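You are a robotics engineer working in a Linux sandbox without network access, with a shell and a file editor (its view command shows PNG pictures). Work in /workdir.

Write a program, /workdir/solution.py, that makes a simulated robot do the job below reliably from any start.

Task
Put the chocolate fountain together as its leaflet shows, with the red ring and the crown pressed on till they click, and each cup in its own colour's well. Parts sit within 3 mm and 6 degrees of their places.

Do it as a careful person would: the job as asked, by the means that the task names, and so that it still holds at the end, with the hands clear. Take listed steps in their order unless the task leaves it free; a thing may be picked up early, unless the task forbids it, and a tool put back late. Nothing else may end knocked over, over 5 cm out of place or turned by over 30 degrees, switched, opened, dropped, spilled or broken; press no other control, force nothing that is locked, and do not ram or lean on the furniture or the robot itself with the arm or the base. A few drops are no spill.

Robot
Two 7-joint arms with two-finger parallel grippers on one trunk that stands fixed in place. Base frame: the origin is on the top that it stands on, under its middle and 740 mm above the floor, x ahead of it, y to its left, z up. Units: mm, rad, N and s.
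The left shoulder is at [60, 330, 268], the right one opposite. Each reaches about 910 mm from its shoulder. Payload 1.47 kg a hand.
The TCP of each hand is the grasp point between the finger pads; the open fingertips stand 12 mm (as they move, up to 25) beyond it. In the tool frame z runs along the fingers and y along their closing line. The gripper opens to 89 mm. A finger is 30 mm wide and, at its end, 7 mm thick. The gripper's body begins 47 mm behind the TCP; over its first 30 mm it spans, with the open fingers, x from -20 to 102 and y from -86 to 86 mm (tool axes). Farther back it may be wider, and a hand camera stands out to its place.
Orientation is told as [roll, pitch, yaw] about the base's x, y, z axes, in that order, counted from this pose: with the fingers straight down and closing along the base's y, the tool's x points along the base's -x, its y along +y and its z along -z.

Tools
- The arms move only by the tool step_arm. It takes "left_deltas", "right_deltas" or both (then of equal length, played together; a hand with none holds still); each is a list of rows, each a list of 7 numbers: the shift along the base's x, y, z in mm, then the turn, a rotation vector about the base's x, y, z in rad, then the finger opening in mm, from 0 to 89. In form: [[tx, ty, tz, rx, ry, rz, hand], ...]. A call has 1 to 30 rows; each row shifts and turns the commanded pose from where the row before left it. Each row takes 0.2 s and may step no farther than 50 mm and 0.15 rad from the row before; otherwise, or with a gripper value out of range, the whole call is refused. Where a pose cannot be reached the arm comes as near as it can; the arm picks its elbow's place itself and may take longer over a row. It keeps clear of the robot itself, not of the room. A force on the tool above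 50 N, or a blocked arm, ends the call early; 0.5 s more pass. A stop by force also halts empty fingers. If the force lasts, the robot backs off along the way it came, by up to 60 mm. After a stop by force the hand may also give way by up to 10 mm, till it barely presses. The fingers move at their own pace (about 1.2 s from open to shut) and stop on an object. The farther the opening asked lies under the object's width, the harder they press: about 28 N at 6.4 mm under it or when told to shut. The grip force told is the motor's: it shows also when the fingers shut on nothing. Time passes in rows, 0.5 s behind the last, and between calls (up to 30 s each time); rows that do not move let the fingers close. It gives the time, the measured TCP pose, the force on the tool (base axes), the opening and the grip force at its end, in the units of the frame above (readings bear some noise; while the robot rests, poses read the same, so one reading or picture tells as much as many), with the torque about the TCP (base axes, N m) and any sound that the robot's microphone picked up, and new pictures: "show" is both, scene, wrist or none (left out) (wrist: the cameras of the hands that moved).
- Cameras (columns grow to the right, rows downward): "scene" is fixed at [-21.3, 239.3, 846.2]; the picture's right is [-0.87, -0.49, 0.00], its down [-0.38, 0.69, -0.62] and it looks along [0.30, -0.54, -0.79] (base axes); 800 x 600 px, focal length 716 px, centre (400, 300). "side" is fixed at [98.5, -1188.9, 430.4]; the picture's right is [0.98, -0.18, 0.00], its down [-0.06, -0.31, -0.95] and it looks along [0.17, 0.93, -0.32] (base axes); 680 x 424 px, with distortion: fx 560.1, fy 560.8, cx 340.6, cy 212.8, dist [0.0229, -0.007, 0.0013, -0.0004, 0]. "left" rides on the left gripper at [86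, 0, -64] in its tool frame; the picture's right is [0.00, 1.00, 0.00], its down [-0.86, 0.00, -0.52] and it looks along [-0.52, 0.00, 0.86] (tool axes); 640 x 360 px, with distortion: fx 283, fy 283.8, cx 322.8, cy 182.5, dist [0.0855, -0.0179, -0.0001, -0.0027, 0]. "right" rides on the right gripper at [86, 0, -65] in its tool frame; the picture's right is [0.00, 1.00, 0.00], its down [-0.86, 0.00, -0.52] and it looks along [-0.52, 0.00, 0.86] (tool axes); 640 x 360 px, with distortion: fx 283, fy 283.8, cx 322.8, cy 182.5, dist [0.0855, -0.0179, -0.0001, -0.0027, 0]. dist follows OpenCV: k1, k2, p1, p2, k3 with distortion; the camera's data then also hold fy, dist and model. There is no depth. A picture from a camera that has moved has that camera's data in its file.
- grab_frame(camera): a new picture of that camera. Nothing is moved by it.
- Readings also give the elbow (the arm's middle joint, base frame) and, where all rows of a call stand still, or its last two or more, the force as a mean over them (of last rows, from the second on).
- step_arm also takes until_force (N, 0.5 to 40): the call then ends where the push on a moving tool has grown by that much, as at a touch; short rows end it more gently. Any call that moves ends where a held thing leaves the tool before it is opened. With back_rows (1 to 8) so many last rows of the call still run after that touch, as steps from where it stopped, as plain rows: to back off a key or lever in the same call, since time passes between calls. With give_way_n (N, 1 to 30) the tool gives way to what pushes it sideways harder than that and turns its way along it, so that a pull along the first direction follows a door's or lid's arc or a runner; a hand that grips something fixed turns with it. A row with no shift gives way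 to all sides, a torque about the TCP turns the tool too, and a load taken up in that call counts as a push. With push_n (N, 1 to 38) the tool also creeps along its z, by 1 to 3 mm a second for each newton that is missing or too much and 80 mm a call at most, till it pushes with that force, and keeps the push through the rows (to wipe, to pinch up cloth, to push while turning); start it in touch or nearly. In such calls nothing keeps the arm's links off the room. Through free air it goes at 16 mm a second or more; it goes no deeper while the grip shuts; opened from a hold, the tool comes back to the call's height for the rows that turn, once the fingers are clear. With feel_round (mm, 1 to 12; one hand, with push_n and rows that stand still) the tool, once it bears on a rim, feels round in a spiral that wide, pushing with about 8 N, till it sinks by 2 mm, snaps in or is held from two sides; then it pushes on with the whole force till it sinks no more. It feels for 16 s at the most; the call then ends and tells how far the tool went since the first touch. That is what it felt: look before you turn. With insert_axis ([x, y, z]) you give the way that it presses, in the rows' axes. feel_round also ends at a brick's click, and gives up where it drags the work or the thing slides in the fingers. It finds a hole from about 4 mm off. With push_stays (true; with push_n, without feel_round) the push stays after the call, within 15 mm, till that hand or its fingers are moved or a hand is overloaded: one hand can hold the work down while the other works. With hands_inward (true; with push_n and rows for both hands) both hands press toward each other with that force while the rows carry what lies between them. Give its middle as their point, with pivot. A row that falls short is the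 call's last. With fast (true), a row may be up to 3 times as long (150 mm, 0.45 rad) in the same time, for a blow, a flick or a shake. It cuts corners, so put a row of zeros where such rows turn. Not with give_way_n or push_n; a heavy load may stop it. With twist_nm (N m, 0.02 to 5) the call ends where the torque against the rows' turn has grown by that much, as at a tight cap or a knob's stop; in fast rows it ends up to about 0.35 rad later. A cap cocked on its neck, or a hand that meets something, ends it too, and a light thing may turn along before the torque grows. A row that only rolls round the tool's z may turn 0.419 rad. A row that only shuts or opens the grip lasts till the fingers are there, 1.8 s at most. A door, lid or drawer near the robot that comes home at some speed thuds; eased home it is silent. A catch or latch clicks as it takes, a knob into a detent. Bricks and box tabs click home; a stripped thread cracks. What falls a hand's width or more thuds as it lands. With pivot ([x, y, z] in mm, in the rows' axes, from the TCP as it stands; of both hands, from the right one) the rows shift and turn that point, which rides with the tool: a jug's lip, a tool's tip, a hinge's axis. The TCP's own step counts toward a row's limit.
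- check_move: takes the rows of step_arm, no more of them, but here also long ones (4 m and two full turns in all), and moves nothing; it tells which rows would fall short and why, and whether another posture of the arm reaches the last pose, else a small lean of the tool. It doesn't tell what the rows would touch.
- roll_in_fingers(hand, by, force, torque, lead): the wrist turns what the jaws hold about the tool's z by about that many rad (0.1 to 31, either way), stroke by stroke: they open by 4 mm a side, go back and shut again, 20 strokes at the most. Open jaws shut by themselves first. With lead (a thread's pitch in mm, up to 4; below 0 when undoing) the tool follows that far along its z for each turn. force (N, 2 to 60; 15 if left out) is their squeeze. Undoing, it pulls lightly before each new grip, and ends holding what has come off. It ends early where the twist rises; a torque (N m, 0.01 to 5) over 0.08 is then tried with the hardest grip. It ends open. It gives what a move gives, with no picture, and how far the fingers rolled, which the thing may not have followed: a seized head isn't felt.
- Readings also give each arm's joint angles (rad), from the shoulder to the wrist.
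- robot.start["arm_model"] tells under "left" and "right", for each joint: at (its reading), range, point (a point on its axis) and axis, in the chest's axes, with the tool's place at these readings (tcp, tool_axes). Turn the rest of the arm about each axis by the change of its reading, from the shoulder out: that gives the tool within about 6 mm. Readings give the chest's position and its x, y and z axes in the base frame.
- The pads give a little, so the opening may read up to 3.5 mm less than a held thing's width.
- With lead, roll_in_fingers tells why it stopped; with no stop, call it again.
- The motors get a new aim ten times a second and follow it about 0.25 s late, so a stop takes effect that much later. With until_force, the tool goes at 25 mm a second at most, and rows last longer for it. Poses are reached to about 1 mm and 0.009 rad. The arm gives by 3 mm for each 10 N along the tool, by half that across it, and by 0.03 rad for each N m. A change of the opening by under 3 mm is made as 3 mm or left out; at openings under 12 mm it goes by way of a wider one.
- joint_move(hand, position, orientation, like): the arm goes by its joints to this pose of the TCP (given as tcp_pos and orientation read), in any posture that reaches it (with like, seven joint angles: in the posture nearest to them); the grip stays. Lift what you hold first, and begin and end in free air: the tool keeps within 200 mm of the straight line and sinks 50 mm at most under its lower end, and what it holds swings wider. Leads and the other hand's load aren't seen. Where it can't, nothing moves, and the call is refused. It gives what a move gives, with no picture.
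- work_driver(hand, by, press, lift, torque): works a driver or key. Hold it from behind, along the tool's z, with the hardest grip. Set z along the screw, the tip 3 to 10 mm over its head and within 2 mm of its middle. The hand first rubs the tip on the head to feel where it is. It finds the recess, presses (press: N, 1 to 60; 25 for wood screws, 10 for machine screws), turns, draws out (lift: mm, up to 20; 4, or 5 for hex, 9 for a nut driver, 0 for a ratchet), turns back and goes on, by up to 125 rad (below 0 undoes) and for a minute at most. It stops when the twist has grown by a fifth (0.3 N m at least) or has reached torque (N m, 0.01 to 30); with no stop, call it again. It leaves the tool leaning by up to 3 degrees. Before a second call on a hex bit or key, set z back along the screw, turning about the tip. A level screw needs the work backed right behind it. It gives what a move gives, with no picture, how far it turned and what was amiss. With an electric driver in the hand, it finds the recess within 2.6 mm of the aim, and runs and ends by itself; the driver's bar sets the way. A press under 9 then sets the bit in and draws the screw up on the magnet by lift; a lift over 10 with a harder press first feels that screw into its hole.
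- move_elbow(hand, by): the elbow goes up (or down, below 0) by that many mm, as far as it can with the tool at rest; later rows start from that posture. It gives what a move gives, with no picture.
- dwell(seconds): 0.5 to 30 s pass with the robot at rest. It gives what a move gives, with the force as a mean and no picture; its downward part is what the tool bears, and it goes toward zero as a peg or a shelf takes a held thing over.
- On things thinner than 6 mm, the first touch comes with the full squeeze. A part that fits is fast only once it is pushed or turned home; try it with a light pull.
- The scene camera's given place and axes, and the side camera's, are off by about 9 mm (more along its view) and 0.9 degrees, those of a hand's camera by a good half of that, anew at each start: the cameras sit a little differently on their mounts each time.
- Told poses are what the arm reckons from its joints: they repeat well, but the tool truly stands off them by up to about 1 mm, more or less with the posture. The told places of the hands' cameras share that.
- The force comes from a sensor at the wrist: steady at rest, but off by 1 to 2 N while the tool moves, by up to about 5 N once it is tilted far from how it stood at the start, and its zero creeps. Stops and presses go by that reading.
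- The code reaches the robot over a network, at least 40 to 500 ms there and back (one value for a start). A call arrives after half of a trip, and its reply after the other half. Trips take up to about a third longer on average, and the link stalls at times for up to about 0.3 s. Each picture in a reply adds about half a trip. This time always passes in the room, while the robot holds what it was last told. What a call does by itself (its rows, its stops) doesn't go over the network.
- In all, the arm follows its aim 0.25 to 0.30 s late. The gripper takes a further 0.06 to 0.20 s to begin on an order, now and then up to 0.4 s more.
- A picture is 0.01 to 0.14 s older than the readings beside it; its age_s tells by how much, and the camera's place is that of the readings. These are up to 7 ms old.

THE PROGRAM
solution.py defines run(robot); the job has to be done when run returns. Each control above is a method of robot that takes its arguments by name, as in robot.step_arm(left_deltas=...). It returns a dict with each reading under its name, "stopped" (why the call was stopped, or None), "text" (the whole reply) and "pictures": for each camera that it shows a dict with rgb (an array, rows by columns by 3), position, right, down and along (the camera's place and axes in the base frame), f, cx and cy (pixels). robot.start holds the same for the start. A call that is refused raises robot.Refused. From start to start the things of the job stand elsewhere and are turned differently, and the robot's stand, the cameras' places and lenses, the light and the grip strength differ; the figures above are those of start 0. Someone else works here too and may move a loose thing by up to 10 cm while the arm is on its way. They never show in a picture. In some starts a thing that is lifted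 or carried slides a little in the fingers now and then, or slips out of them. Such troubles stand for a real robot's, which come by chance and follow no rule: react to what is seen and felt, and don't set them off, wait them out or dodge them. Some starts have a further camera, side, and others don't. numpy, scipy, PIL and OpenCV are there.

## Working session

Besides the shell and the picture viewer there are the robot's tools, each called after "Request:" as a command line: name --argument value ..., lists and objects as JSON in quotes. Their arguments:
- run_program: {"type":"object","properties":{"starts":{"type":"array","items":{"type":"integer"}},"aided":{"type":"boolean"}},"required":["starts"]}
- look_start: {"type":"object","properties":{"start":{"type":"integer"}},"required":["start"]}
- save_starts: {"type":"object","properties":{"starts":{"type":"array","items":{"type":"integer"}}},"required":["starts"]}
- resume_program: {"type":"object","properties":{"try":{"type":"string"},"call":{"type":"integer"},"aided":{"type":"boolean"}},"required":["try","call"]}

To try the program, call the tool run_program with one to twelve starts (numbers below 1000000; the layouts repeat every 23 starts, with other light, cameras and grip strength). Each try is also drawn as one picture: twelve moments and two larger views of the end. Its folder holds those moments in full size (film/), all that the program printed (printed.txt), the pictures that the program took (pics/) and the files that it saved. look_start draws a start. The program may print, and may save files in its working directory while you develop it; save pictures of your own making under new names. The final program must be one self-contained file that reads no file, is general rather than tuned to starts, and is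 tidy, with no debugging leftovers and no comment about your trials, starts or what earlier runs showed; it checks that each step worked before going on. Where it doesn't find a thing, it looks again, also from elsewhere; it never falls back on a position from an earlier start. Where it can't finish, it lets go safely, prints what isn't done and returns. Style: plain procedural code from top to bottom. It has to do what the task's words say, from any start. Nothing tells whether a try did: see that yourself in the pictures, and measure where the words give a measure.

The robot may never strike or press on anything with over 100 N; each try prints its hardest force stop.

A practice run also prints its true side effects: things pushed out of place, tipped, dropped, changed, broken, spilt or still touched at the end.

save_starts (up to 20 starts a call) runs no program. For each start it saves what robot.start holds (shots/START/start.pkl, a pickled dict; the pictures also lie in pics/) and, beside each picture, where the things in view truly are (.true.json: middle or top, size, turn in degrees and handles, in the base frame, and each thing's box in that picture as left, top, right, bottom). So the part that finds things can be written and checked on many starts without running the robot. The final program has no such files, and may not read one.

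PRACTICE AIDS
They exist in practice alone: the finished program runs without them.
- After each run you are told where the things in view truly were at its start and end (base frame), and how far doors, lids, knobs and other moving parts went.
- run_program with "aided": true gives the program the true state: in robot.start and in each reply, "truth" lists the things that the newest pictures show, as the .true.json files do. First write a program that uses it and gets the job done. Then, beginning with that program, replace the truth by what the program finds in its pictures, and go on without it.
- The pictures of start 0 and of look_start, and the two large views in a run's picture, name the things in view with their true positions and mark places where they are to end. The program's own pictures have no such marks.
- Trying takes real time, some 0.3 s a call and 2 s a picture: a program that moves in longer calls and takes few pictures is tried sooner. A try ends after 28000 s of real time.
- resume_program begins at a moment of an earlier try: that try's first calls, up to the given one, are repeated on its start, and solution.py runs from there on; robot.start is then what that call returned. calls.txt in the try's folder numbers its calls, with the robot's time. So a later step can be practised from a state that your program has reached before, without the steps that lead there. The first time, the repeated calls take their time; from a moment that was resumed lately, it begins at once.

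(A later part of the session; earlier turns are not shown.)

Request:
run_program --starts '[2002,2004,2010,3004,3007,3010,127,134,126,128]' --aided true

```text
start 2002: the program ran to its end; ended at 3488 s after 1336 calls; force stops 0; side effects: fountain cup yellow on the floor; fountain cup teal on the floor; picture: runs/029_start2002/film.png
truly, at the start (base frame, mm): fountain base middle [258.0, -75.0, 44.0], turned -176.0 degrees; fountain bowl middle [92.0, 149.0, 14.0], turned -100.0 degrees; fountain auger middle [368.0, -330.0, 61.0], turned -73.0 degrees; fountain tower middle [454.0, -269.0, 68.0], turned -15.0 degrees; large fountain tier middle [237.0, -283.0, 14.0], turned 55.0 degrees; medium fountain tier middle [434.0, 120.0, 14.0], turned -38.0 degrees; small fountain tier middle [432.0, -24.0, 14.0], turned -118.0 degrees; topping cup middle [449.0, -345.0, 17.0], turned 127.0 degrees; topping cup middle [493.0, -181.0, 17.0], turned -114.0 degrees; topping cup middle [407.0, -191.0, 17.0], turned -2.0 degrees; sealing ring middle [555.0, 141.0, 5.0], turned 100.0 degrees; fountain crown middle [455.0, -115.0, 12.0], turned -90.0 degrees; spinner crank middle [764.0, 50.0, 288.0], turned to 0.0 degrees (shut 0.0, open 360.0); fountain leaflet middle [637.0, -171.0, 133.0], turned -91.0 degrees; feeder flower middle [406.0, 312.0, 5.0], turned -39.0 degrees; lid middle [770.0, 230.0, 354.0], turned 170.0 degrees
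truly, at the end (base frame, mm): fountain base middle [258.0, -75.0, 44.0], turned -176.0 degrees; fountain bowl middle [92.0, 149.0, 14.0], turned -100.0 degrees; fountain auger middle [368.0, -330.0, 61.0], turned -73.0 degrees; fountain tower middle [454.0, -269.0, 68.0], turned -15.0 degrees; large fountain tier middle [237.0, -283.0, 14.0], turned 55.0 degrees; medium fountain tier middle [434.0, 120.0, 14.0], turned -38.0 degrees; small fountain tier middle [432.0, -24.0, 14.0], turned -118.0 degrees; topping cup middle [316.0, -26.0, 27.0], turned 178.0 degrees; topping cup middle [320.0, -500.0, -723.0], turned -171.0 degrees; topping cup middle [363.0, 150.0, -723.0], turned -152.0 degrees; sealing ring middle [555.0, 141.0, 5.0], turned 100.0 degrees; fountain crown middle [455.0, -115.0, 12.0], turned -90.0 degrees; perch ring middle [280.0, 380.0, 12.0], turned -90.0 degrees; feeder flower middle [405.0, 433.0, 5.0], turned -73.0 degrees; feeder basin middle [295.0, 550.0, 12.0], turned -90.0 degrees; feeder flower middle [405.0, 372.0, 5.0], turned -56.0 degrees
truly, parts that move: spinner crank turns from 0 (shut) to 360 (open) degrees: 0 at the start, 0 to 0 on the way, 0 at the end
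The pink cup was not taken; trying again
The yellow cup is not upright; turning it
The teal cup is not upright; turning it
The teal cup is not upright; turning it
Not done: bowl, ring, auger, tower, large tier, medium tier, small tier, crown, yellow cup, teal cup

start 2004: the program ran to its end; ended at 970 s after 533 calls; force stops 0; side effects: none; picture: runs/029_start2004/film.png
truly, at the start (base frame, mm): fountain base middle [231.0, -309.0, 44.0], turned -98.0 degrees; fountain bowl middle [182.0, -90.0, 14.0], turned -152.0 degrees; fountain auger middle [352.0, -549.0, 61.0], turned -109.0 degrees; fountain tower middle [232.0, -617.0, 68.0], turned -94.0 degrees; large fountain tier middle [134.0, -503.0, 14.0], turned -65.0 degrees; medium fountain tier middle [345.0, -146.0, 14.0], turned 3.0 degrees; small fountain tier middle [395.0, -260.0, 14.0], turned -92.0 degrees; topping cup middle [420.0, -573.0, 17.0], turned 148.0 degrees; topping cup middle [318.0, -460.0, 17.0], turned -90.0 degrees; topping cup middle [503.0, -140.0, 17.0], turned -81.0 degrees; sealing ring middle [359.0, -6.0, 5.0], turned 81.0 degrees; fountain crown middle [405.0, -381.0, 12.0], turned 51.0 degrees; salad oil bottle middle [720.0, -20.0, 259.0], turned 170.0 degrees; lid middle [720.0, -20.0, 354.0], turned 170.0 degrees; bee guard middle [412.0, 70.0, 7.0], turned -90.0 degrees; feeder flower middle [356.0, 62.0, 5.0], turned -39.0 degrees
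truly, at the end (base frame, mm): fountain base middle [231.0, -309.0, 44.0], turned -98.0 degrees; fountain bowl middle [182.0, -90.0, 14.0], turned -152.0 degrees; fountain auger middle [352.0, -549.0, 61.0], turned -109.0 degrees; fountain tower middle [232.0, -617.0, 68.0], turned -94.0 degrees; large fountain tier middle [134.0, -503.0, 14.0], turned -65.0 degrees; medium fountain tier middle [345.0, -146.0, 14.0], turned 3.0 degrees; small fountain tier middle [395.0, -260.0, 14.0], turned -92.0 degrees; topping cup middle [195.0, -244.0, 27.0], turned -8.0 degrees; topping cup middle [164.0, -300.0, 27.0], turned -126.0 degrees; topping cup middle [177.0, -363.0, 27.0], turned -176.0 degrees; sealing ring middle [359.0, -6.0, 5.0], turned 81.0 degrees; fountain crown middle [405.0, -381.0, 12.0], turned 51.0 degrees; ant moat middle [350.0, 405.0, 11.0], turned -90.0 degrees; feeder basin middle [245.0, 300.0, 12.0], turned -90.0 degrees; feeder leaflet middle [584.0, 410.0, 133.0], turned -90.0 degrees; feeder flower middle [355.0, 244.0, 5.0], turned -90.0 degrees
truly, parts that move: spinner crank turns from 0 (shut) to 360 (open) degrees: 0 at the start, 0 to 0 on the way, 0 at the end
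The pink cup is not upright; turning it
The yellow cup is not upright; turning it
The teal cup is not upright; turning it
The pink cup was not taken; trying again
The yellow cup is not upright; turning it
The teal cup is not upright; turning it
The pink cup was not taken; trying again
The pink cup is not upright; turning it
Not done: bowl, ring, auger, tower, large tier, medium tier, small tier, crown

start 2010: the program ran to its end; ended at 806 s after 448 calls; force stops 0; side effects: none; picture: runs/029_start2010/film.png
truly, at the start (base frame, mm): fountain base middle [317.0, -288.0, 44.0], turned -90.0 degrees; fountain bowl middle [271.0, -99.0, 14.0], turned -86.0 degrees; fountain auger middle [295.0, -427.0, 61.0], turned -122.0 degrees; fountain tower middle [396.0, -478.0, 68.0], turned 4.0 degrees; large fountain tier middle [178.0, -510.0, 14.0], turned -163.0 degrees; medium fountain tier middle [472.0, -119.0, 14.0], turned -89.0 degrees; small fountain tier middle [468.0, -238.0, 14.0], turned -92.0 degrees; topping cup middle [394.0, -552.0, 17.0], turned 13.0 degrees; topping cup middle [471.0, -464.0, 17.0], turned 143.0 degrees; topping cup middle [165.0, -260.0, 17.0], turned -139.0 degrees; sealing ring middle [473.0, -1.0, 5.0], turned 31.0 degrees; fountain crown middle [477.0, -362.0, 12.0], turned -93.0 degrees; lid middle [770.0, 30.0, 354.0], turned 170.0 degrees; salad oil bottle middle [770.0, 30.0, 259.0], turned 170.0 degrees; spinner crank middle [764.0, -150.0, 288.0], turned to 0.0 degrees (shut 0.0, open 360.0); bee guard middle [462.0, 120.0, 7.0], turned -90.0 degrees
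truly, at the end (base frame, mm): fountain base middle [317.0, -288.0, 44.0], turned -90.0 degrees; fountain bowl middle [271.0, -99.0, 14.0], turned -86.0 degrees; fountain auger middle [295.0, -427.0, 61.0], turned -122.0 degrees; fountain tower middle [396.0, -478.0, 68.0], turned 4.0 degrees; large fountain tier middle [178.0, -510.0, 14.0], turned -163.0 degrees; medium fountain tier middle [472.0, -119.0, 14.0], turned -89.0 degrees; small fountain tier middle [468.0, -238.0, 14.0], turned -92.0 degrees; topping cup middle [272.0, -228.0, 27.0], turned -29.0 degrees; topping cup middle [250.0, -288.0, 27.0], turned 140.0 degrees; topping cup middle [272.0, -349.0, 27.0], turned 138.0 degrees; sealing ring middle [473.0, -1.0, 5.0], turned 31.0 degrees; fountain crown middle [477.0, -362.0, 12.0], turned -93.0 degrees; feeder basin middle [295.0, 350.0, 12.0], turned -90.0 degrees; ant moat middle [400.0, 455.0, 11.0], turned -90.0 degrees; feeder flower middle [405.0, 294.0, 5.0], turned -90.0 degrees; fountain leaflet middle [628.0, -374.0, 133.0], turned -90.0 degrees
truly, parts that move: spinner crank turns from 0 (shut) to 360 (open) degrees: 0 at the start, 0 to 0 on the way, 0 at the end
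The pink cup is not upright; turning it
The yellow cup is not upright; turning it
The teal cup is not upright; turning it
The pink cup is not upright; turning it
The yellow cup is not upright; turning it
The teal cup is not upright; turning it
Not done: bowl, ring, auger, tower, large tier, medium tier, small tier, crown

start 3004: the program ran to its end; ended at 1495 s after 683 calls; force stops 0; side effects: fountain auger on the floor; picture: runs/029_start3004/film.png
truly, at the start (base frame, mm): fountain base middle [303.0, -131.0, 44.0], turned -93.0 degrees; fountain bowl middle [184.0, 86.0, 14.0], turned -58.0 degrees; fountain auger middle [369.0, -445.0, 61.0], turned -93.0 degrees; fountain tower middle [458.0, -273.0, 68.0], turned 1.0 degrees; large fountain tier middle [260.0, -377.0, 14.0], turned 56.0 degrees; medium fountain tier middle [433.0, 49.0, 14.0], turned -8.0 degrees; small fountain tier middle [461.0, -86.0, 14.0], turned -117.0 degrees; topping cup middle [477.0, -405.0, 17.0], turned -16.0 degrees; topping cup middle [377.0, -313.0, 17.0], turned 132.0 degrees; topping cup middle [98.0, -143.0, 17.0], turned 53.0 degrees; sealing ring middle [517.0, 152.0, 5.0], turned -40.0 degrees; fountain crown middle [469.0, -187.0, 12.0], turned 92.0 degrees; spinner crank middle [764.0, -50.0, 288.0], turned to 0.0 degrees (shut 0.0, open 360.0); salad oil bottle middle [770.0, 130.0, 259.0], turned 170.0 degrees; fountain leaflet middle [634.0, -280.0, 133.0], turned -90.0 degrees; bee guard middle [462.0, 220.0, 7.0], turned -90.0 degrees
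truly, at the end (base frame, mm): fountain base middle [303.0, -131.0, 44.0], turned -93.0 degrees; fountain bowl middle [329.0, -132.0, 64.0], turned -138.0 degrees; fountain auger middle [467.0, -1104.0, -727.0], turned -166.0 degrees; fountain tower middle [458.0, -273.0, 68.0], turned 1.0 degrees; large fountain tier middle [260.0, -377.0, 14.0], turned 56.0 degrees; medium fountain tier middle [433.0, 49.0, 14.0], turned -8.0 degrees; small fountain tier middle [461.0, -86.0, 14.0], turned -117.0 degrees; topping cup middle [477.0, -405.0, 17.0], turned -16.0 degrees; topping cup middle [377.0, -313.0, 17.0], turned 132.0 degrees; topping cup middle [98.0, -143.0, 17.0], turned 53.0 degrees; sealing ring middle [330.0, -132.0, 71.0], turned -9.0 degrees; fountain crown middle [469.0, -187.0, 12.0], turned 92.0 degrees; feeder basin middle [295.0, 450.0, 12.0], turned -90.0 degrees; feeder flower middle [405.0, 394.0, 5.0], turned -90.0 degrees; perch ring middle [280.0, 280.0, 12.0], turned -90.0 degrees; feeder flower middle [405.0, 333.0, 5.0], turned -73.0 degrees
truly, parts that move: spinner crank turns from 0 (shut) to 360 (open) degrees: 0 at the start, 0 to 0 on the way, 0 at the end
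Not done: auger, tower, large tier, medium tier, small tier, crown, pink cup, yellow cup, teal cup

start 3007: the program ran to its end; ended at 1722 s after 692 calls; force stops 0; side effects: fountain auger on the floor; picture: runs/029_start3007/film.png
truly, at the start (base frame, mm): fountain base middle [260.0, -292.0, 44.0], turned -79.0 degrees; fountain bowl middle [133.0, -83.0, 14.0], turned -95.0 degrees; fountain auger middle [371.0, -564.0, 61.0], turned -107.0 degrees; fountain tower middle [441.0, -454.0, 68.0], turned 162.0 degrees; large fountain tier middle [267.0, -514.0, 14.0], turned 173.0 degrees; medium fountain tier middle [460.0, -51.0, 14.0], turned 18.0 degrees; small fountain tier middle [446.0, -176.0, 14.0], turned -152.0 degrees; topping cup middle [363.0, -471.0, 17.0], turned -90.0 degrees; topping cup middle [479.0, -525.0, 17.0], turned 177.0 degrees; topping cup middle [418.0, -325.0, 17.0], turned -33.0 degrees; sealing ring middle [271.0, -35.0, 5.0], turned -32.0 degrees; fountain crown middle [135.0, -472.0, 12.0], turned 102.0 degrees; fountain leaflet middle [634.0, -380.0, 133.0], turned -90.0 degrees; spinner crank middle [764.0, -150.0, 288.0], turned to 0.0 degrees (shut 0.0, open 360.0); lid middle [770.0, 30.0, 354.0], turned 170.0 degrees; feeder flower middle [406.0, 112.0, 5.0], turned -39.0 degrees
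truly, at the end (base frame, mm): fountain base middle [260.0, -292.0, 44.0], turned -79.0 degrees; fountain bowl middle [286.0, -287.0, 64.0], turned -135.0 degrees; fountain auger middle [411.0, -561.0, -728.0], turned -71.0 degrees; fountain tower middle [441.0, -454.0, 68.0], turned 162.0 degrees; large fountain tier middle [267.0, -514.0, 14.0], turned 173.0 degrees; medium fountain tier middle [460.0, -51.0, 14.0], turned 18.0 degrees; small fountain tier middle [446.0, -176.0, 14.0], turned -152.0 degrees; topping cup middle [363.0, -471.0, 17.0], turned -90.0 degrees; topping cup middle [479.0, -525.0, 17.0], turned 177.0 degrees; topping cup middle [418.0, -325.0, 17.0], turned -33.0 degrees; sealing ring middle [286.0, -287.0, 71.0], turned 46.0 degrees; fountain crown middle [135.0, -472.0, 12.0], turned 102.0 degrees; feeder basin middle [295.0, 350.0, 12.0], turned -90.0 degrees; ant moat middle [400.0, 455.0, 11.0], turned -90.0 degrees; feeder flower middle [405.0, 294.0, 5.0], turned -90.0 degrees; bee guard middle [462.0, 285.0, 7.0], turned -90.0 degrees
truly, parts that move: spinner crank turns from 0 (shut) to 360 (open) degrees: 0 at the start, 0 to 0 on the way, 0 at the end
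The auger was not taken; trying again
Not done: auger, tower, large tier, medium tier, small tier, crown, pink cup, yellow cup, teal cup

start 3010: the program ran to its end; ended at 1909 s after 721 calls; force stops 0; side effects: fountain auger on the floor; picture: runs/029_start3010/film.png
truly, at the start (base frame, mm): fountain base middle [298.0, -270.0, 44.0], turned -90.0 degrees; fountain bowl middle [180.0, -82.0, 14.0], turned 82.0 degrees; fountain auger middle [383.0, -571.0, 61.0], turned -71.0 degrees; fountain tower middle [472.0, -526.0, 68.0], turned 93.0 degrees; large fountain tier middle [211.0, -455.0, 14.0], turned 130.0 degrees; medium fountain tier middle [334.0, -103.0, 14.0], turned -105.0 degrees; small fountain tier middle [469.0, -228.0, 14.0], turned -102.0 degrees; topping cup middle [391.0, -493.0, 17.0], turned 164.0 degrees; topping cup middle [474.0, -402.0, 17.0], turned 86.0 degrees; topping cup middle [120.0, -203.0, 17.0], turned 166.0 degrees; sealing ring middle [370.0, 24.0, 5.0], turned -85.0 degrees; fountain crown middle [464.0, -331.0, 12.0], turned -103.0 degrees; feeder flower middle [406.0, 112.0, 5.0], turned -39.0 degrees; bee guard middle [462.0, 120.0, 7.0], turned -90.0 degrees; feeder flower middle [405.0, 172.0, 5.0], turned -56.0 degrees; bee guard middle [462.0, 175.0, 7.0], turned -90.0 degrees
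truly, at the end (base frame, mm): fountain base middle [298.0, -270.0, 44.0], turned -90.0 degrees; fountain bowl middle [325.0, -270.0, 64.0], turned 25.0 degrees; fountain auger middle [-10.0, -681.0, -728.0], turned 18.0 degrees; fountain tower middle [472.0, -526.0, 68.0], turned 93.0 degrees; large fountain tier middle [211.0, -455.0, 14.0], turned 130.0 degrees; medium fountain tier middle [334.0, -103.0, 14.0], turned -105.0 degrees; small fountain tier middle [469.0, -228.0, 14.0], turned -102.0 degrees; topping cup middle [391.0, -493.0, 17.0], turned 164.0 degrees; topping cup middle [474.0, -402.0, 17.0], turned 86.0 degrees; topping cup middle [120.0, -203.0, 17.0], turned 166.0 degrees; sealing ring middle [325.0, -270.0, 71.0], turned -125.0 degrees; fountain crown middle [464.0, -331.0, 12.0], turned -103.0 degrees; feeder basin middle [295.0, 350.0, 12.0], turned -90.0 degrees; ant moat middle [400.0, 455.0, 11.0], turned -90.0 degrees; fountain leaflet middle [634.0, -380.0, 133.0], turned -90.0 degrees; feeder flower middle [405.0, 294.0, 5.0], turned -90.0 degrees
truly, parts that move: spinner crank turns from 0 (shut) to 360 (open) degrees: 0 at the start, 0 to 0 on the way, 0 at the end
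A move ended early at [396. -11.  76.]: stopped in row 7 (right hand): the held thing left the tool
The ring left the fingers
The auger was not taken; trying again
Not done: auger, tower, large tier, medium tier, small tier, crown, pink cup, yellow cup, teal cup

start 127: the program ran to its end; ended at 911 s after 622 calls; force stops 0; side effects: none; picture: runs/029_start127/film.png
truly, at the start (base frame, mm): fountain base middle [240.0, -328.0, 44.0], turned -84.0 degrees; fountain bowl middle [174.0, -132.0, 14.0], turned 7.0 degrees; fountain auger middle [314.0, -622.0, 61.0], turned -76.0 degrees; fountain tower middle [411.0, -496.0, 68.0], turned 28.0 degrees; large fountain tier middle [164.0, -494.0, 14.0], turned -84.0 degrees; medium fountain tier middle [458.0, -125.0, 14.0], turned 161.0 degrees; small fountain tier middle [422.0, -264.0, 14.0], turned -79.0 degrees; topping cup middle [400.0, -580.0, 17.0], turned 92.0 degrees; topping cup middle [342.0, -179.0, 17.0], turned 131.0 degrees; topping cup middle [274.0, -486.0, 17.0], turned -133.0 degrees; sealing ring middle [326.0, -8.0, 5.0], turned -122.0 degrees; fountain crown middle [422.0, -407.0, 12.0], turned 169.0 degrees; bee guard middle [412.0, 70.0, 7.0], turned -90.0 degrees; salad oil bottle middle [720.0, -20.0, 259.0], turned 170.0 degrees; feeder flower middle [356.0, 62.0, 5.0], turned -39.0 degrees; bee guard middle [412.0, 125.0, 7.0], turned -90.0 degrees
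truly, at the end (base frame, mm): fountain base middle [279.0, -338.0, 44.0], turned -84.0 degrees; fountain bowl middle [307.0, -335.0, 64.0], turned -78.0 degrees; fountain auger middle [306.0, -335.0, 137.0], turned -24.0 degrees; fountain tower middle [307.0, -335.0, 122.0], turned 15.0 degrees; large fountain tier middle [306.0, -335.0, 108.0], turned -61.0 degrees; medium fountain tier middle [307.0, -334.0, 138.0], turned 138.0 degrees; small fountain tier middle [307.0, -335.0, 166.0], turned -60.0 degrees; topping cup middle [229.0, -282.0, 27.0], turned 133.0 degrees; topping cup middle [213.0, -344.0, 27.0], turned 45.0 degrees; topping cup middle [241.0, -402.0, 27.0], turned -113.0 degrees; sealing ring middle [306.0, -335.0, 71.0], turned -123.0 degrees; fountain crown middle [307.0, -335.0, 194.0], turned -165.0 degrees; ant moat middle [350.0, 405.0, 11.0], turned -90.0 degrees; fountain leaflet middle [584.0, -430.0, 133.0], turned -90.0 degrees; feeder basin middle [245.0, 300.0, 12.0], turned -90.0 degrees; feeder leaflet middle [584.0, 410.0, 133.0], turned -90.0 degrees
truly, parts that move: spinner crank turns from 0 (shut) to 360 (open) degrees: 0 at the start, 0 to 0 on the way, 0 at the end
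A move ended early at [ 305. -335.  100.]: stopped in row 2 (right hand): the held thing left the tool
All parts are seen in their places

start 134: the program ran to its end; ended at 1178 s after 712 calls; force stops 0; side effects: none; picture: runs/029_start134/film.png
truly, at the start (base frame, mm): fountain base middle [248.0, -320.0, 44.0], turned -90.0 degrees; fountain bowl middle [47.0, -176.0, 14.0], turned 41.0 degrees; fountain auger middle [296.0, -534.0, 61.0], turned -106.0 degrees; fountain tower middle [399.0, -544.0, 68.0], turned 108.0 degrees; large fountain tier middle [142.0, -504.0, 14.0], turned 164.0 degrees; medium fountain tier middle [359.0, -167.0, 14.0], turned -1.0 degrees; small fountain tier middle [471.0, -129.0, 14.0], turned 116.0 degrees; topping cup middle [323.0, -611.0, 17.0], turned -163.0 degrees; topping cup middle [301.0, -466.0, 17.0], turned 141.0 degrees; topping cup middle [234.0, -608.0, 17.0], turned 167.0 degrees; sealing ring middle [249.0, -140.0, 5.0], turned 89.0 degrees; fountain crown middle [419.0, -409.0, 12.0], turned -120.0 degrees; lid middle [720.0, -20.0, 354.0], turned 170.0 degrees; salad oil bottle middle [720.0, -20.0, 259.0], turned 170.0 degrees; spinner crank middle [714.0, -200.0, 288.0], turned to 0.0 degrees (shut 0.0, open 360.0); bee guard middle [412.0, 70.0, 7.0], turned -90.0 degrees
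truly, at the end (base frame, mm): fountain base middle [276.0, -314.0, 44.0], turned -91.0 degrees; fountain bowl middle [303.0, -314.0, 64.0], turned -29.0 degrees; fountain auger middle [303.0, -314.0, 137.0], turned -91.0 degrees; fountain tower middle [302.0, -314.0, 122.0], turned 139.0 degrees; large fountain tier middle [303.0, -314.0, 108.0], turned -146.0 degrees; medium fountain tier middle [302.0, -313.0, 138.0], turned -10.0 degrees; small fountain tier middle [302.0, -314.0, 166.0], turned 97.0 degrees; topping cup middle [233.0, -252.0, 27.0], turned -114.0 degrees; topping cup middle [209.0, -312.0, 27.0], turned -108.0 degrees; topping cup middle [230.0, -374.0, 27.0], turned -154.0 degrees; sealing ring middle [303.0, -314.0, 72.0], turned -25.0 degrees; fountain crown middle [302.0, -314.0, 194.0], turned -100.0 degrees; ant moat middle [350.0, 405.0, 11.0], turned -90.0 degrees; fountain leaflet middle [584.0, -430.0, 133.0], turned -90.0 degrees; feeder basin middle [245.0, 300.0, 12.0], turned -90.0 degrees; feeder leaflet middle [584.0, 410.0, 133.0], turned -90.0 degrees
truly, parts that move: spinner crank turns from 0 (shut) to 360 (open) degrees: 0 at the start, 0 to 0 on the way, 0 at the end
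A move ended early at [ 306. -313.  100.]: stopped in row 1 (right hand): the held thing left the tool
A move ended early at [ 308. -312.  101.]: stopped in row 1 (right hand): the held thing left the tool
A move ended early at [ 306. -312.  101.]: stopped in row 1 (right hand): the held thing left the tool
A move ended early at [ 306. -312.  100.]: stopped in row 1 (right hand): the held thing left the tool
A move ended early at [ 305. -312.  100.]: stopped in row 1 (right hand): the held thing left the tool
A move ended early at [ 306. -312.  101.]: stopped in row 1 (right hand): the held thing left the tool
A move ended early at [ 305. -312.   98.]: stopped in row 1 (right hand): the held thing left the tool
Not done: the ring was not heard to click
A move ended early at [ 300. -313.  230.]: stopped in row 2 (right hand): the held thing left the tool
All parts are seen in their places

start 126: the program ran to its end; ended at 1065 s after 578 calls; force stops 0; side effects: none; picture: runs/029_start126/film.png
truly, at the start (base frame, mm): fountain base middle [245.0, -400.0, 44.0], turned -85.0 degrees; fountain bowl middle [98.0, -183.0, 14.0], turned 75.0 degrees; fountain auger middle [339.0, -669.0, 61.0], turned -67.0 degrees; fountain tower middle [114.0, -641.0, 68.0], turned -180.0 degrees; large fountain tier middle [7.0, -520.0, 14.0], turned -89.0 degrees; medium fountain tier middle [266.0, -223.0, 14.0], turned -99.0 degrees; small fountain tier middle [452.0, -161.0, 14.0], turned 62.0 degrees; topping cup middle [387.0, -411.0, 17.0], turned 66.0 degrees; topping cup middle [364.0, -597.0, 17.0], turned -10.0 degrees; topping cup middle [387.0, -506.0, 17.0], turned 91.0 degrees; sealing ring middle [276.0, -98.0, 5.0], turned 135.0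 degrees; fountain crown middle [257.0, -575.0, 12.0], turned -28.0 degrees; salad oil bottle middle [670.0, -70.0, 259.0], turned 170.0 degrees; lid middle [670.0, -70.0, 354.0], turned 170.0 degrees; bee guard middle [362.0, 20.0, 7.0], turned -90.0 degrees; feeder flower middle [306.0, 12.0, 5.0], turned -39.0 degrees
truly, at the end (base frame, mm): fountain base middle [245.0, -439.0, 44.0], turned -93.0 degrees; fountain bowl middle [272.0, -440.0, 64.0], turned -23.0 degrees; fountain auger middle [272.0, -440.0, 137.0], turned -33.0 degrees; fountain tower middle [272.0, -441.0, 122.0], turned -118.0 degrees; large fountain tier middle [274.0, -441.0, 108.0], turned -27.0 degrees; medium fountain tier middle [272.0, -441.0, 138.0], turned -148.0 degrees; small fountain tier middle [272.0, -441.0, 166.0], turned 14.0 degrees; topping cup middle [204.0, -376.0, 27.0], turned 47.0 degrees; topping cup middle [178.0, -434.0, 27.0], turned 10.0 degrees; topping cup middle [197.0, -496.0, 27.0], turned 79.0 degrees; sealing ring middle [272.0, -440.0, 72.0], turned 104.0 degrees; fountain crown middle [272.0, -441.0, 194.0], turned -3.0 degrees; fountain leaflet middle [534.0, -480.0, 133.0], turned -90.0 degrees; feeder leaflet middle [534.0, 360.0, 133.0], turned -90.0 degrees; feeder basin middle [195.0, 250.0, 12.0], turned -90.0 degrees; spinner crank middle [664.0, -250.0, 288.0], turned to 0.0 degrees (shut 0.0, open 360.0)
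truly, parts that move: spinner crank turns from 0 (shut) to 360 (open) degrees: 0 at the start, 0 to 0 on the way, 0 at the end
A move ended early at [ 271. -439.  230.]: stopped in row 1 (right hand): the held thing left the tool
All parts are seen in their places

start 128: the program ran to its end; ended at 1638 s after 729 calls; force stops 0; side effects: none; picture: runs/029_start128/film.png
truly, at the start (base frame, mm): fountain base middle [226.0, -325.0, 44.0], turned -91.0 degrees; fountain bowl middle [209.0, -128.0, 14.0], turned -174.0 degrees; fountain auger middle [365.0, -616.0, 61.0], turned -114.0 degrees; fountain tower middle [335.0, -524.0, 68.0], turned 26.0 degrees; large fountain tier middle [142.0, -536.0, 14.0], turned 162.0 degrees; medium fountain tier middle [356.0, -133.0, 14.0], turned 15.0 degrees; small fountain tier middle [407.0, -334.0, 14.0], turned -125.0 degrees; topping cup middle [270.0, -618.0, 17.0], turned -78.0 degrees; topping cup middle [365.0, -434.0, 17.0], turned 7.0 degrees; topping cup middle [255.0, -535.0, 17.0], turned 21.0 degrees; sealing ring middle [349.0, -20.0, 5.0], turned -119.0 degrees; fountain crown middle [526.0, -149.0, 12.0], turned -104.0 degrees; bee guard middle [412.0, 70.0, 7.0], turned -90.0 degrees; feeder flower middle [356.0, 62.0, 5.0], turned -39.0 degrees; bee guard middle [412.0, 125.0, 7.0], turned -90.0 degrees; feeder flower middle [355.0, 122.0, 5.0], turned -56.0 degrees
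truly, at the end (base frame, mm): fountain base middle [265.0, -314.0, 44.0], turned -70.0 degrees; fountain bowl middle [290.0, -305.0, 64.0], turned 157.0 degrees; fountain auger middle [185.0, -323.0, 27.0], turned -128.0 degrees; fountain tower middle [335.0, -524.0, 68.0], turned 26.0 degrees; large fountain tier middle [142.0, -536.0, 14.0], turned 162.0 degrees; medium fountain tier middle [356.0, -133.0, 14.0], turned 15.0 degrees; small fountain tier middle [407.0, -334.0, 14.0], turned -125.0 degrees; topping cup middle [270.0, -618.0, 17.0], turned -78.0 degrees; topping cup middle [365.0, -434.0, 17.0], turned 7.0 degrees; topping cup middle [255.0, -535.0, 17.0], turned 21.0 degrees; sealing ring middle [291.0, -305.0, 71.0], turned -85.0 degrees; fountain crown middle [526.0, -149.0, 12.0], turned -104.0 degrees; ant moat middle [350.0, 405.0, 11.0], turned -90.0 degrees; fountain leaflet middle [577.0, -418.0, 133.0], turned -91.0 degrees; feeder basin middle [245.0, 300.0, 12.0], turned -90.0 degrees; feeder leaflet middle [584.0, 410.0, 133.0], turned -90.0 degrees
truly, parts that move: spinner crank turns from 0 (shut) to 360 (open) degrees: 0 at the start, 0 to 0 on the way, 0 at the end
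The bowl was not taken; trying again
The auger was not taken; trying again
Not done: auger, tower, large tier, medium tier, small tier, crown, pink cup, yellow cup, teal cup
```

```bash
cd /workdir
echo == 134; grep -n -A22 "ring lean" runs/029_start134/notes.txt | grep -E "pressed|lowered|seated|fountain|felt" | cut -d- -f2- | cut -c1-150 | head -14; echo == 128; grep -A12 -m1 "auger lean" runs/029_start128/notes.txt | cut -c1-150 | head -9; grep -E "stand|slid|bowl lean" -A1 runs/029_start128/notes.txt | cut -c1-120 | head -10
```

```text
== 134
 30  286    fountain 0.81 [0.5 -0.1 0.0] 0.00
 31  291    fountain 0.80 [-0.0 0.1 0.0] -0.00
 31  299    lowered True [0.3 0.4 4.8] 
 31  302    pressed [0.2 -0.1 -0.2]  3 [[-1, 0, 3], [-3, 0, 6], [-2, 2, 10]]
 31  305    lowered True [0.3 0.3 4.8] 
 31  310    pressed [0.0 0.1 -0.3]  4 [[2, -1, 2], [-2, 0, 6], [-2, 2, 9], [-3, -1, 14]]
 31  313    lowered True [-0.4 0.6 1.6] 
 31  322    pressed [0.2 0.4 -4.8]  9 [[-4, -1, 17], [-3, 2, 17], [-1, 1, 17], [-1, -1, 15]]
 32  329    seated 0.85 [0.4 -0.8 -1.5]
 33  338    fountain 0.87 [-0.0 0.4 0.0] 0.00
 33  396    pressed [1.6 0.9 -1.2]  37 [[0, 4, 10], [-1, 6, 14], [2, 4, 17], [3, 6, 19]]
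 34  408    fountain 0.71 [-0.6 0.0 0.0] 0.00
 34  428    pressed [-1.7 -0.1 -11.6]  13 [[0, -2, 13], [0, -2, 13], [1, -2, 5], [-4, -4, 9]]
 35  437    fountain 0.66 [-0.4 0.0 0.0] 0.01
== 128
 49  416 auger lean 0 10.00
 50  423    seen 0.60 [-0.5 -0.3 0.0]
 51  433    seen 0.61 [-0.3 -0.1 0.0]
 52  441    held 0.57 [0.6 0.2 0.0] 0.00 24.10
 52  453    carried True True 25.26 [(0.04, 1, 49), (0.06, 1, 50), (0.07, 1, 50), (0.08, 1, 111), (0.09, 1, 126)] None
 53  456    held 0.59 [0.6 0.3 0.0] 0.00 24.10
 53  456    fountain 0.85 [-0.0 -0.3 0.0] 0.02
 54  459    held 0.57 [-0.2 0.3 -0.0] 0.00 24.10
 54  459    fountain 0.84 [-0.1 0.0 0.0] 0.00
 14  102 stand [138.6 99.2 132.0] [149.7 145.7 198.7] 38 22 0.44
 14  102 base lean 0 10.00
--
 17  136    slid [0.0 -3.7 -12.5] None
 20  157 study 3 [290.5 -305.8 0.0] 3.49 ([1.4 7.0 9.0 4.1 1.1 -7.0] 0.39)
 20  157 bowl lean 0 10.00
 21  166    seen 0.89 [0.8 3.7 0.0]
--
 37  286 bowl lean 0 10.00
 38  294    seen 0.87 [0.1 0.5 0.0]
```

```bash
cd /workdir; cat runs/029_start128/notes.txt | sed -n 1,400p | cut -c1-260 | tail -n 120
```

```text
 11   52 survey 12 0.91 [252.1 -330.2 0.0] 3.12 (479.33 -418.99 220) ([2.4 6.3 9.0 3.3 -0.0 -7.0] 0.31)
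 11   52        ri 348,-18 0.95 pi 272,-623 0.94 te 256,-539 0.93 ye 368,-437 0.91 cr 526,-146 0.86 la 143,-542 0.85 sm 410,-338 0.84 me 356,-131 0.81 bo 209,-132 0.79 to 337,-526 0.77 au 368,-620 0.56
 14  102 study 3 [253.0 -327.2 0.0] 3.12 ([1.8 6.7 9.0 3.8 0.7 -7.0] 0.36)
 14  102 stand [138.6 99.2 132.0] [149.7 145.7 198.7] 38 22 0.44
 14  102 base lean 0 10.00
 15  114    seen 0.88 [0.2 -0.1 0.0]
 16  123    seen 0.76 [-0.5 -0.2 0.0]
 17  129    held 0.82 [-0.5 1.9 -0.0] 0.00 34.10
 17  136    slid [0.0 -3.7 -12.5] None
 20  157 study 3 [290.5 -305.8 0.0] 3.49 ([1.4 7.0 9.0 4.1 1.1 -7.0] 0.39)
 20  157 bowl lean 0 10.00
 21  166    seen 0.89 [0.8 3.7 0.0]
 22  174    seen -0.01 [-0.5 -0.8 0.0]
 34  237 survey 12 0.92 [290.7 -305.7 0.0] 3.49 (479.33 -418.99 220) ([1.2 7.0 9.5 4.2 1.2 -6.7] 0.36)
 34  237        ri 349,-20 0.97 ye 366,-435 0.97 pi 271,-620 0.96 te 256,-536 0.95 sm 408,-334 0.90 la 142,-538 0.89 cr 527,-149 0.87 me 356,-133 0.84 bo 269,-65 0.81 to 336,-525 0.81 au 366,-617 0.68
 37  286 study 3 [290.9 -305.9 0.0] 3.49 ([1.2 7.0 9.5 4.2 1.2 -6.7] 0.36)
 37  286 bowl lean 0 10.00
 38  294    seen 0.87 [0.1 0.5 0.0]
 39  303    seen 0.79 [-0.4 0.2 0.0]
 40  311    held 0.85 [-0.8 -0.7 0.0] 0.00 41.60
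 40  323    carried True True 16.39 [(0.12, 1, 50), (0.03, 0, 80), (0.05, 1, 110), (0.09, 1, 110), (0.11, 1, 127)] None
 41  325    held 0.78 [0.7 0.8 0.0] 0.00 41.60
 41  325    fountain 0.93 [0.3 0.9 0.0] 0.01
 42  328    held 0.81 [-0.0 0.1 -0.0] -0.00 41.60
 42  328    fountain 0.92 [-0.2 0.1 0.0] -0.00
 42  338    lowered True [1.1 0.0 0.9] 
 42  340    pressed [-0.8 -0.6 -0.2]  2 [[0, 0, 3], [-2, 0, 8]]
 43  345    seated 0.72 [0.1 -0.6 1.2]
 43  345 ring lean 0 10.00
 44  355    seen 0.98 [-0.7 -0.5 0.0]
 45  362    seen 0.97 [-0.3 -0.1 0.0]
 46  370    held 0.93 [0.8 1.5 0.0] -0.00 42.80
 46  382    carried True True 17.93 [(0.02, 0, 50), (0.08, 1, 49), (0.34, 0, 50), (0.28, 1, 110), (0.15, 1, 127)] None
 47  386    held 0.86 [-0.2 -0.3 0.0] -0.00 42.80
 47  386    fountain 0.70 [-0.0 -0.6 0.0] -0.01
 48  390    held 0.85 [0.5 -0.1 0.0] -0.00 42.80
 48  390    fountain 0.68 [-0.1 -0.3 0.0] -0.02
 48  399    lowered True [0.2 0.1 2.2] 
 48  408    pressed [0.6 0.0 -3.7] snap 10 [[-3, 0, 17], [-3, -1, 20], [-3, 2, 23], [-5, -1, 24]]
 49  414    seated 0.91 [-0.3 -0.6 -2.4]
 49  416 auger lean 0 10.00
 50  423    seen 0.60 [-0.5 -0.3 0.0]
 51  433    seen 0.61 [-0.3 -0.1 0.0]
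 52  441    held 0.57 [0.6 0.2 0.0] 0.00 24.10
 52  453    carried True True 25.26 [(0.04, 1, 49), (0.06, 1, 50), (0.07, 1, 50), (0.08, 1, 111), (0.09, 1, 126)] None
 53  456    held 0.59 [0.6 0.3 0.0] 0.00 24.10
 53  456    fountain 0.85 [-0.0 -0.3 0.0] 0.02
 54  459    held 0.57 [-0.2 0.3 -0.0] 0.00 24.10
 54  459    fountain 0.84 [-0.1 0.0 0.0] 0.00
 54  464    lowered True [0.5 -0.9 9.0] 
 54  468    lowered True [0.9 -0.5 8.9] 
 54  472    lowered True [1.3 -0.4 9.0] 
 54  478    lowered True [-0.2 -0.8 0.3] 
 54  482    pressed [0.4 0.5 0.0]  4 [[-1, 0, 3], [-1, 0, 5], [-1, -1, 6], [-2, -1, 11]]
 54  493    play 22.46
 55  499    seated 0.22 [0.1 -0.8 -31.8]
 67  556 survey 12 0.85 [291.0 -306.2 0.0] 3.49 (479.33 -418.99 220) ([1.0 7.0 9.5 4.2 1.5 -6.6] 0.34)
 67  556        ye 367,-436 0.97 pi 272,-620 0.96 te 256,-537 0.94 sm 408,-335 0.91 la 143,-538 0.90 cr 527,-150 0.89 me 357,-134 0.85 to 336,-525 0.84
 70  599 study 3 [290.9 -306.2 0.0] 3.48 ([0.9 7.0 9.5 4.2 1.5 -6.6] 0.35)
 70  599    seated 0.09 [-0.6 0.4 -23.0]
 82  653 survey 12 0.87 [290.9 -305.9 0.0] 3.49 (479.33 -418.99 220) ([1.0 7.0 9.5 4.2 1.5 -6.6] 0.33)
 82  653        ye 367,-435 0.97 te 256,-537 0.96 pi 272,-620 0.95 sm 408,-334 0.92 me 357,-133 0.90 cr 527,-149 0.87 la 143,-538 0.86 to 336,-525 0.82
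 85  702 study 3 [291.0 -305.9 0.0] 3.49 ([1.0 7.0 9.5 4.2 1.5 -6.6] 0.33)
 85  702    seated 0.08 [-0.5 0.1 -21.9]
 97  754 survey 12 0.82 [290.9 -306.0 0.0] 3.49 (479.33 -418.99 220) ([1.0 7.0 9.5 4.2 1.5 -6.6] 0.32)
 97  754        ye 366,-435 0.97 pi 272,-620 0.95 te 256,-537 0.95 la 143,-538 0.89 cr 527,-149 0.87 sm 408,-334 0.87 me 356,-134 0.85 to 336,-525 0.81
100  803 study 3 [290.9 -305.9 0.0] 3.49 ([0.9 7.0 9.5 4.2 1.5 -6.6] 0.33)
100  803    seated 0.07 [-0.2 -0.4 -23.4]
112  855 survey 12 0.89 [291.0 -306.2 0.0] 3.49 (479.33 -418.99 220) ([0.9 7.0 9.5 4.2 1.6 -6.6] 0.32)
112  855        ye 367,-436 0.97 pi 272,-620 0.95 te 256,-537 0.94 sm 408,-335 0.91 cr 527,-150 0.89 me 357,-134 0.89 la 142,-538 0.88 to 337,-525 0.81
115  906 study 3 [290.9 -306.1 0.0] 3.49 ([0.9 7.0 9.5 4.2 1.6 -6.6] 0.31)
115  906    seated 0.10 [0.0 -0.4 -22.9]
127  956 survey 12 0.88 [291.0 -306.1 0.0] 3.48 (479.33 -418.99 220) ([0.9 7.0 9.5 4.2 1.6 -6.6] 0.31)
127  956        ye 367,-435 0.97 pi 272,-620 0.95 te 256,-537 0.94 sm 408,-334 0.88 la 143,-538 0.88 me 357,-134 0.87 cr 527,-149 0.86 to 336,-525 0.81
130 1006 study 3 [290.9 -305.9 0.0] 3.48 ([0.9 7.0 9.5 4.2 1.6 -6.6] 0.31)
130 1006    seated 0.11 [-0.2 -0.0 -22.2]
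142 1066 survey 12 0.84 [291.0 -306.3 0.0] 3.49 (479.33 -418.99 220) ([0.8 6.9 9.6 4.2 1.6 -6.6] 0.29)
142 1066        ye 366,-436 0.97 pi 272,-620 0.96 te 256,-537 0.95 sm 408,-335 0.92 la 142,-538 0.91 cr 527,-150 0.90 to 336,-525 0.88 me 357,-134 0.87
145 1110 study 3 [290.9 -306.0 0.0] 3.48 ([0.8 6.9 9.6 4.2 1.7 -6.6] 0.29)
145 1110    seated 0.11 [-0.9 -0.2 -25.2]
157 1163 survey 12 0.86 [290.9 -306.0 0.0] 3.49 (479.33 -418.99 220) ([0.8 6.9 9.6 4.2 1.7 -6.6] 0.28)
157 1163        ye 367,-436 0.96 pi 272,-620 0.95 te 256,-537 0.94 sm 408,-335 0.93 me 356,-134 0.92 cr 527,-150 0.88 la 143,-538 0.87 to 336,-525 0.81
160 1212 study 3 [290.8 -306.0 0.0] 3.49 ([0.8 6.9 9.6 4.2 1.6 -6.6] 0.28)
160 1212    seated 0.08 [-0.2 0.0 -22.4]
172 1263 survey 12 0.82 [290.9 -306.0 0.0] 3.49 (479.33 -418.99 220) ([0.8 7.0 9.6 4.2 1.6 -6.6] 0.28)
172 1263        ye 366,-435 0.97 pi 272,-620 0.96 te 256,-537 0.95 sm 408,-335 0.90 cr 527,-149 0.89 la 142,-538 0.88 me 356,-134 0.87 to 336,-525 0.82 au 352,179 0.46
175 1313 study 3 [290.9 -305.9 0.0] 3.49 ([0.8 6.9 9.6 4.2 1.7 -6.6] 0.28)
175 1313 auger lean 0 10.00
176 1325    seen 0.32 [-7.0 3.2 0.0]
188 1378 survey 12 0.84 [291.0 -306.1 0.0] 3.49 (479.33 -418.99 220) ([0.8 7.0 9.6 4.2 1.7 -6.6] 0.28)
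188 1378        ye 366,-436 0.97 te 256,-537 0.94 pi 272,-620 0.94 sm 408,-335 0.91 cr 527,-150 0.90 la 143,-538 0.89 me 357,-134 0.88 to 336,-525 0.82
191 1429 study 3 [290.9 -306.1 0.0] 3.49 ([0.8 6.9 9.6 4.2 1.7 -6.6] 0.28)
191 1429    seated 0.08 [-0.2 0.0 -22.6]
203 1482 survey 12 0.88 [291.0 -305.9 0.0] 3.49 (479.33 -418.99 220) ([0.8 7.0 9.6 4.2 1.6 -6.6] 0.28)
203 1482        ye 367,-435 0.97 pi 272,-620 0.96 te 256,-537 0.95 cr 527,-150 0.90 sm 408,-335 0.89 me 357,-134 0.89 la 143,-538 0.87 to 336,-525 0.84
206 1531 study 3 [291.0 -305.9 0.0] 3.49 ([0.8 7.0 9.6 4.2 1.6 -6.6] 0.28)
206 1531    seated 0.16 [-0.2 -0.1 -34.0]
218 1582 survey 12 0.81 [290.9 -306.0 0.0] 3.48 (479.33 -418.99 220) ([0.8 7.0 9.6 4.2 1.6 -6.6] 0.27)
218 1582        ye 367,-436 0.97 pi 272,-620 0.96 te 256,-537 0.95 sm 408,-335 0.93 la 142,-538 0.91 cr 527,-150 0.90 me 357,-134 0.86 to 336,-525 0.85
221 1633 study 3 [290.9 -306.1 0.0] 3.49 ([0.8 7.0 9.6 4.2 1.6 -6.6] 0.27)
221 1633    seated 0.16 [0.1 0.3 -33.1]
221 1633 end rss 263 cpu 568.76
```

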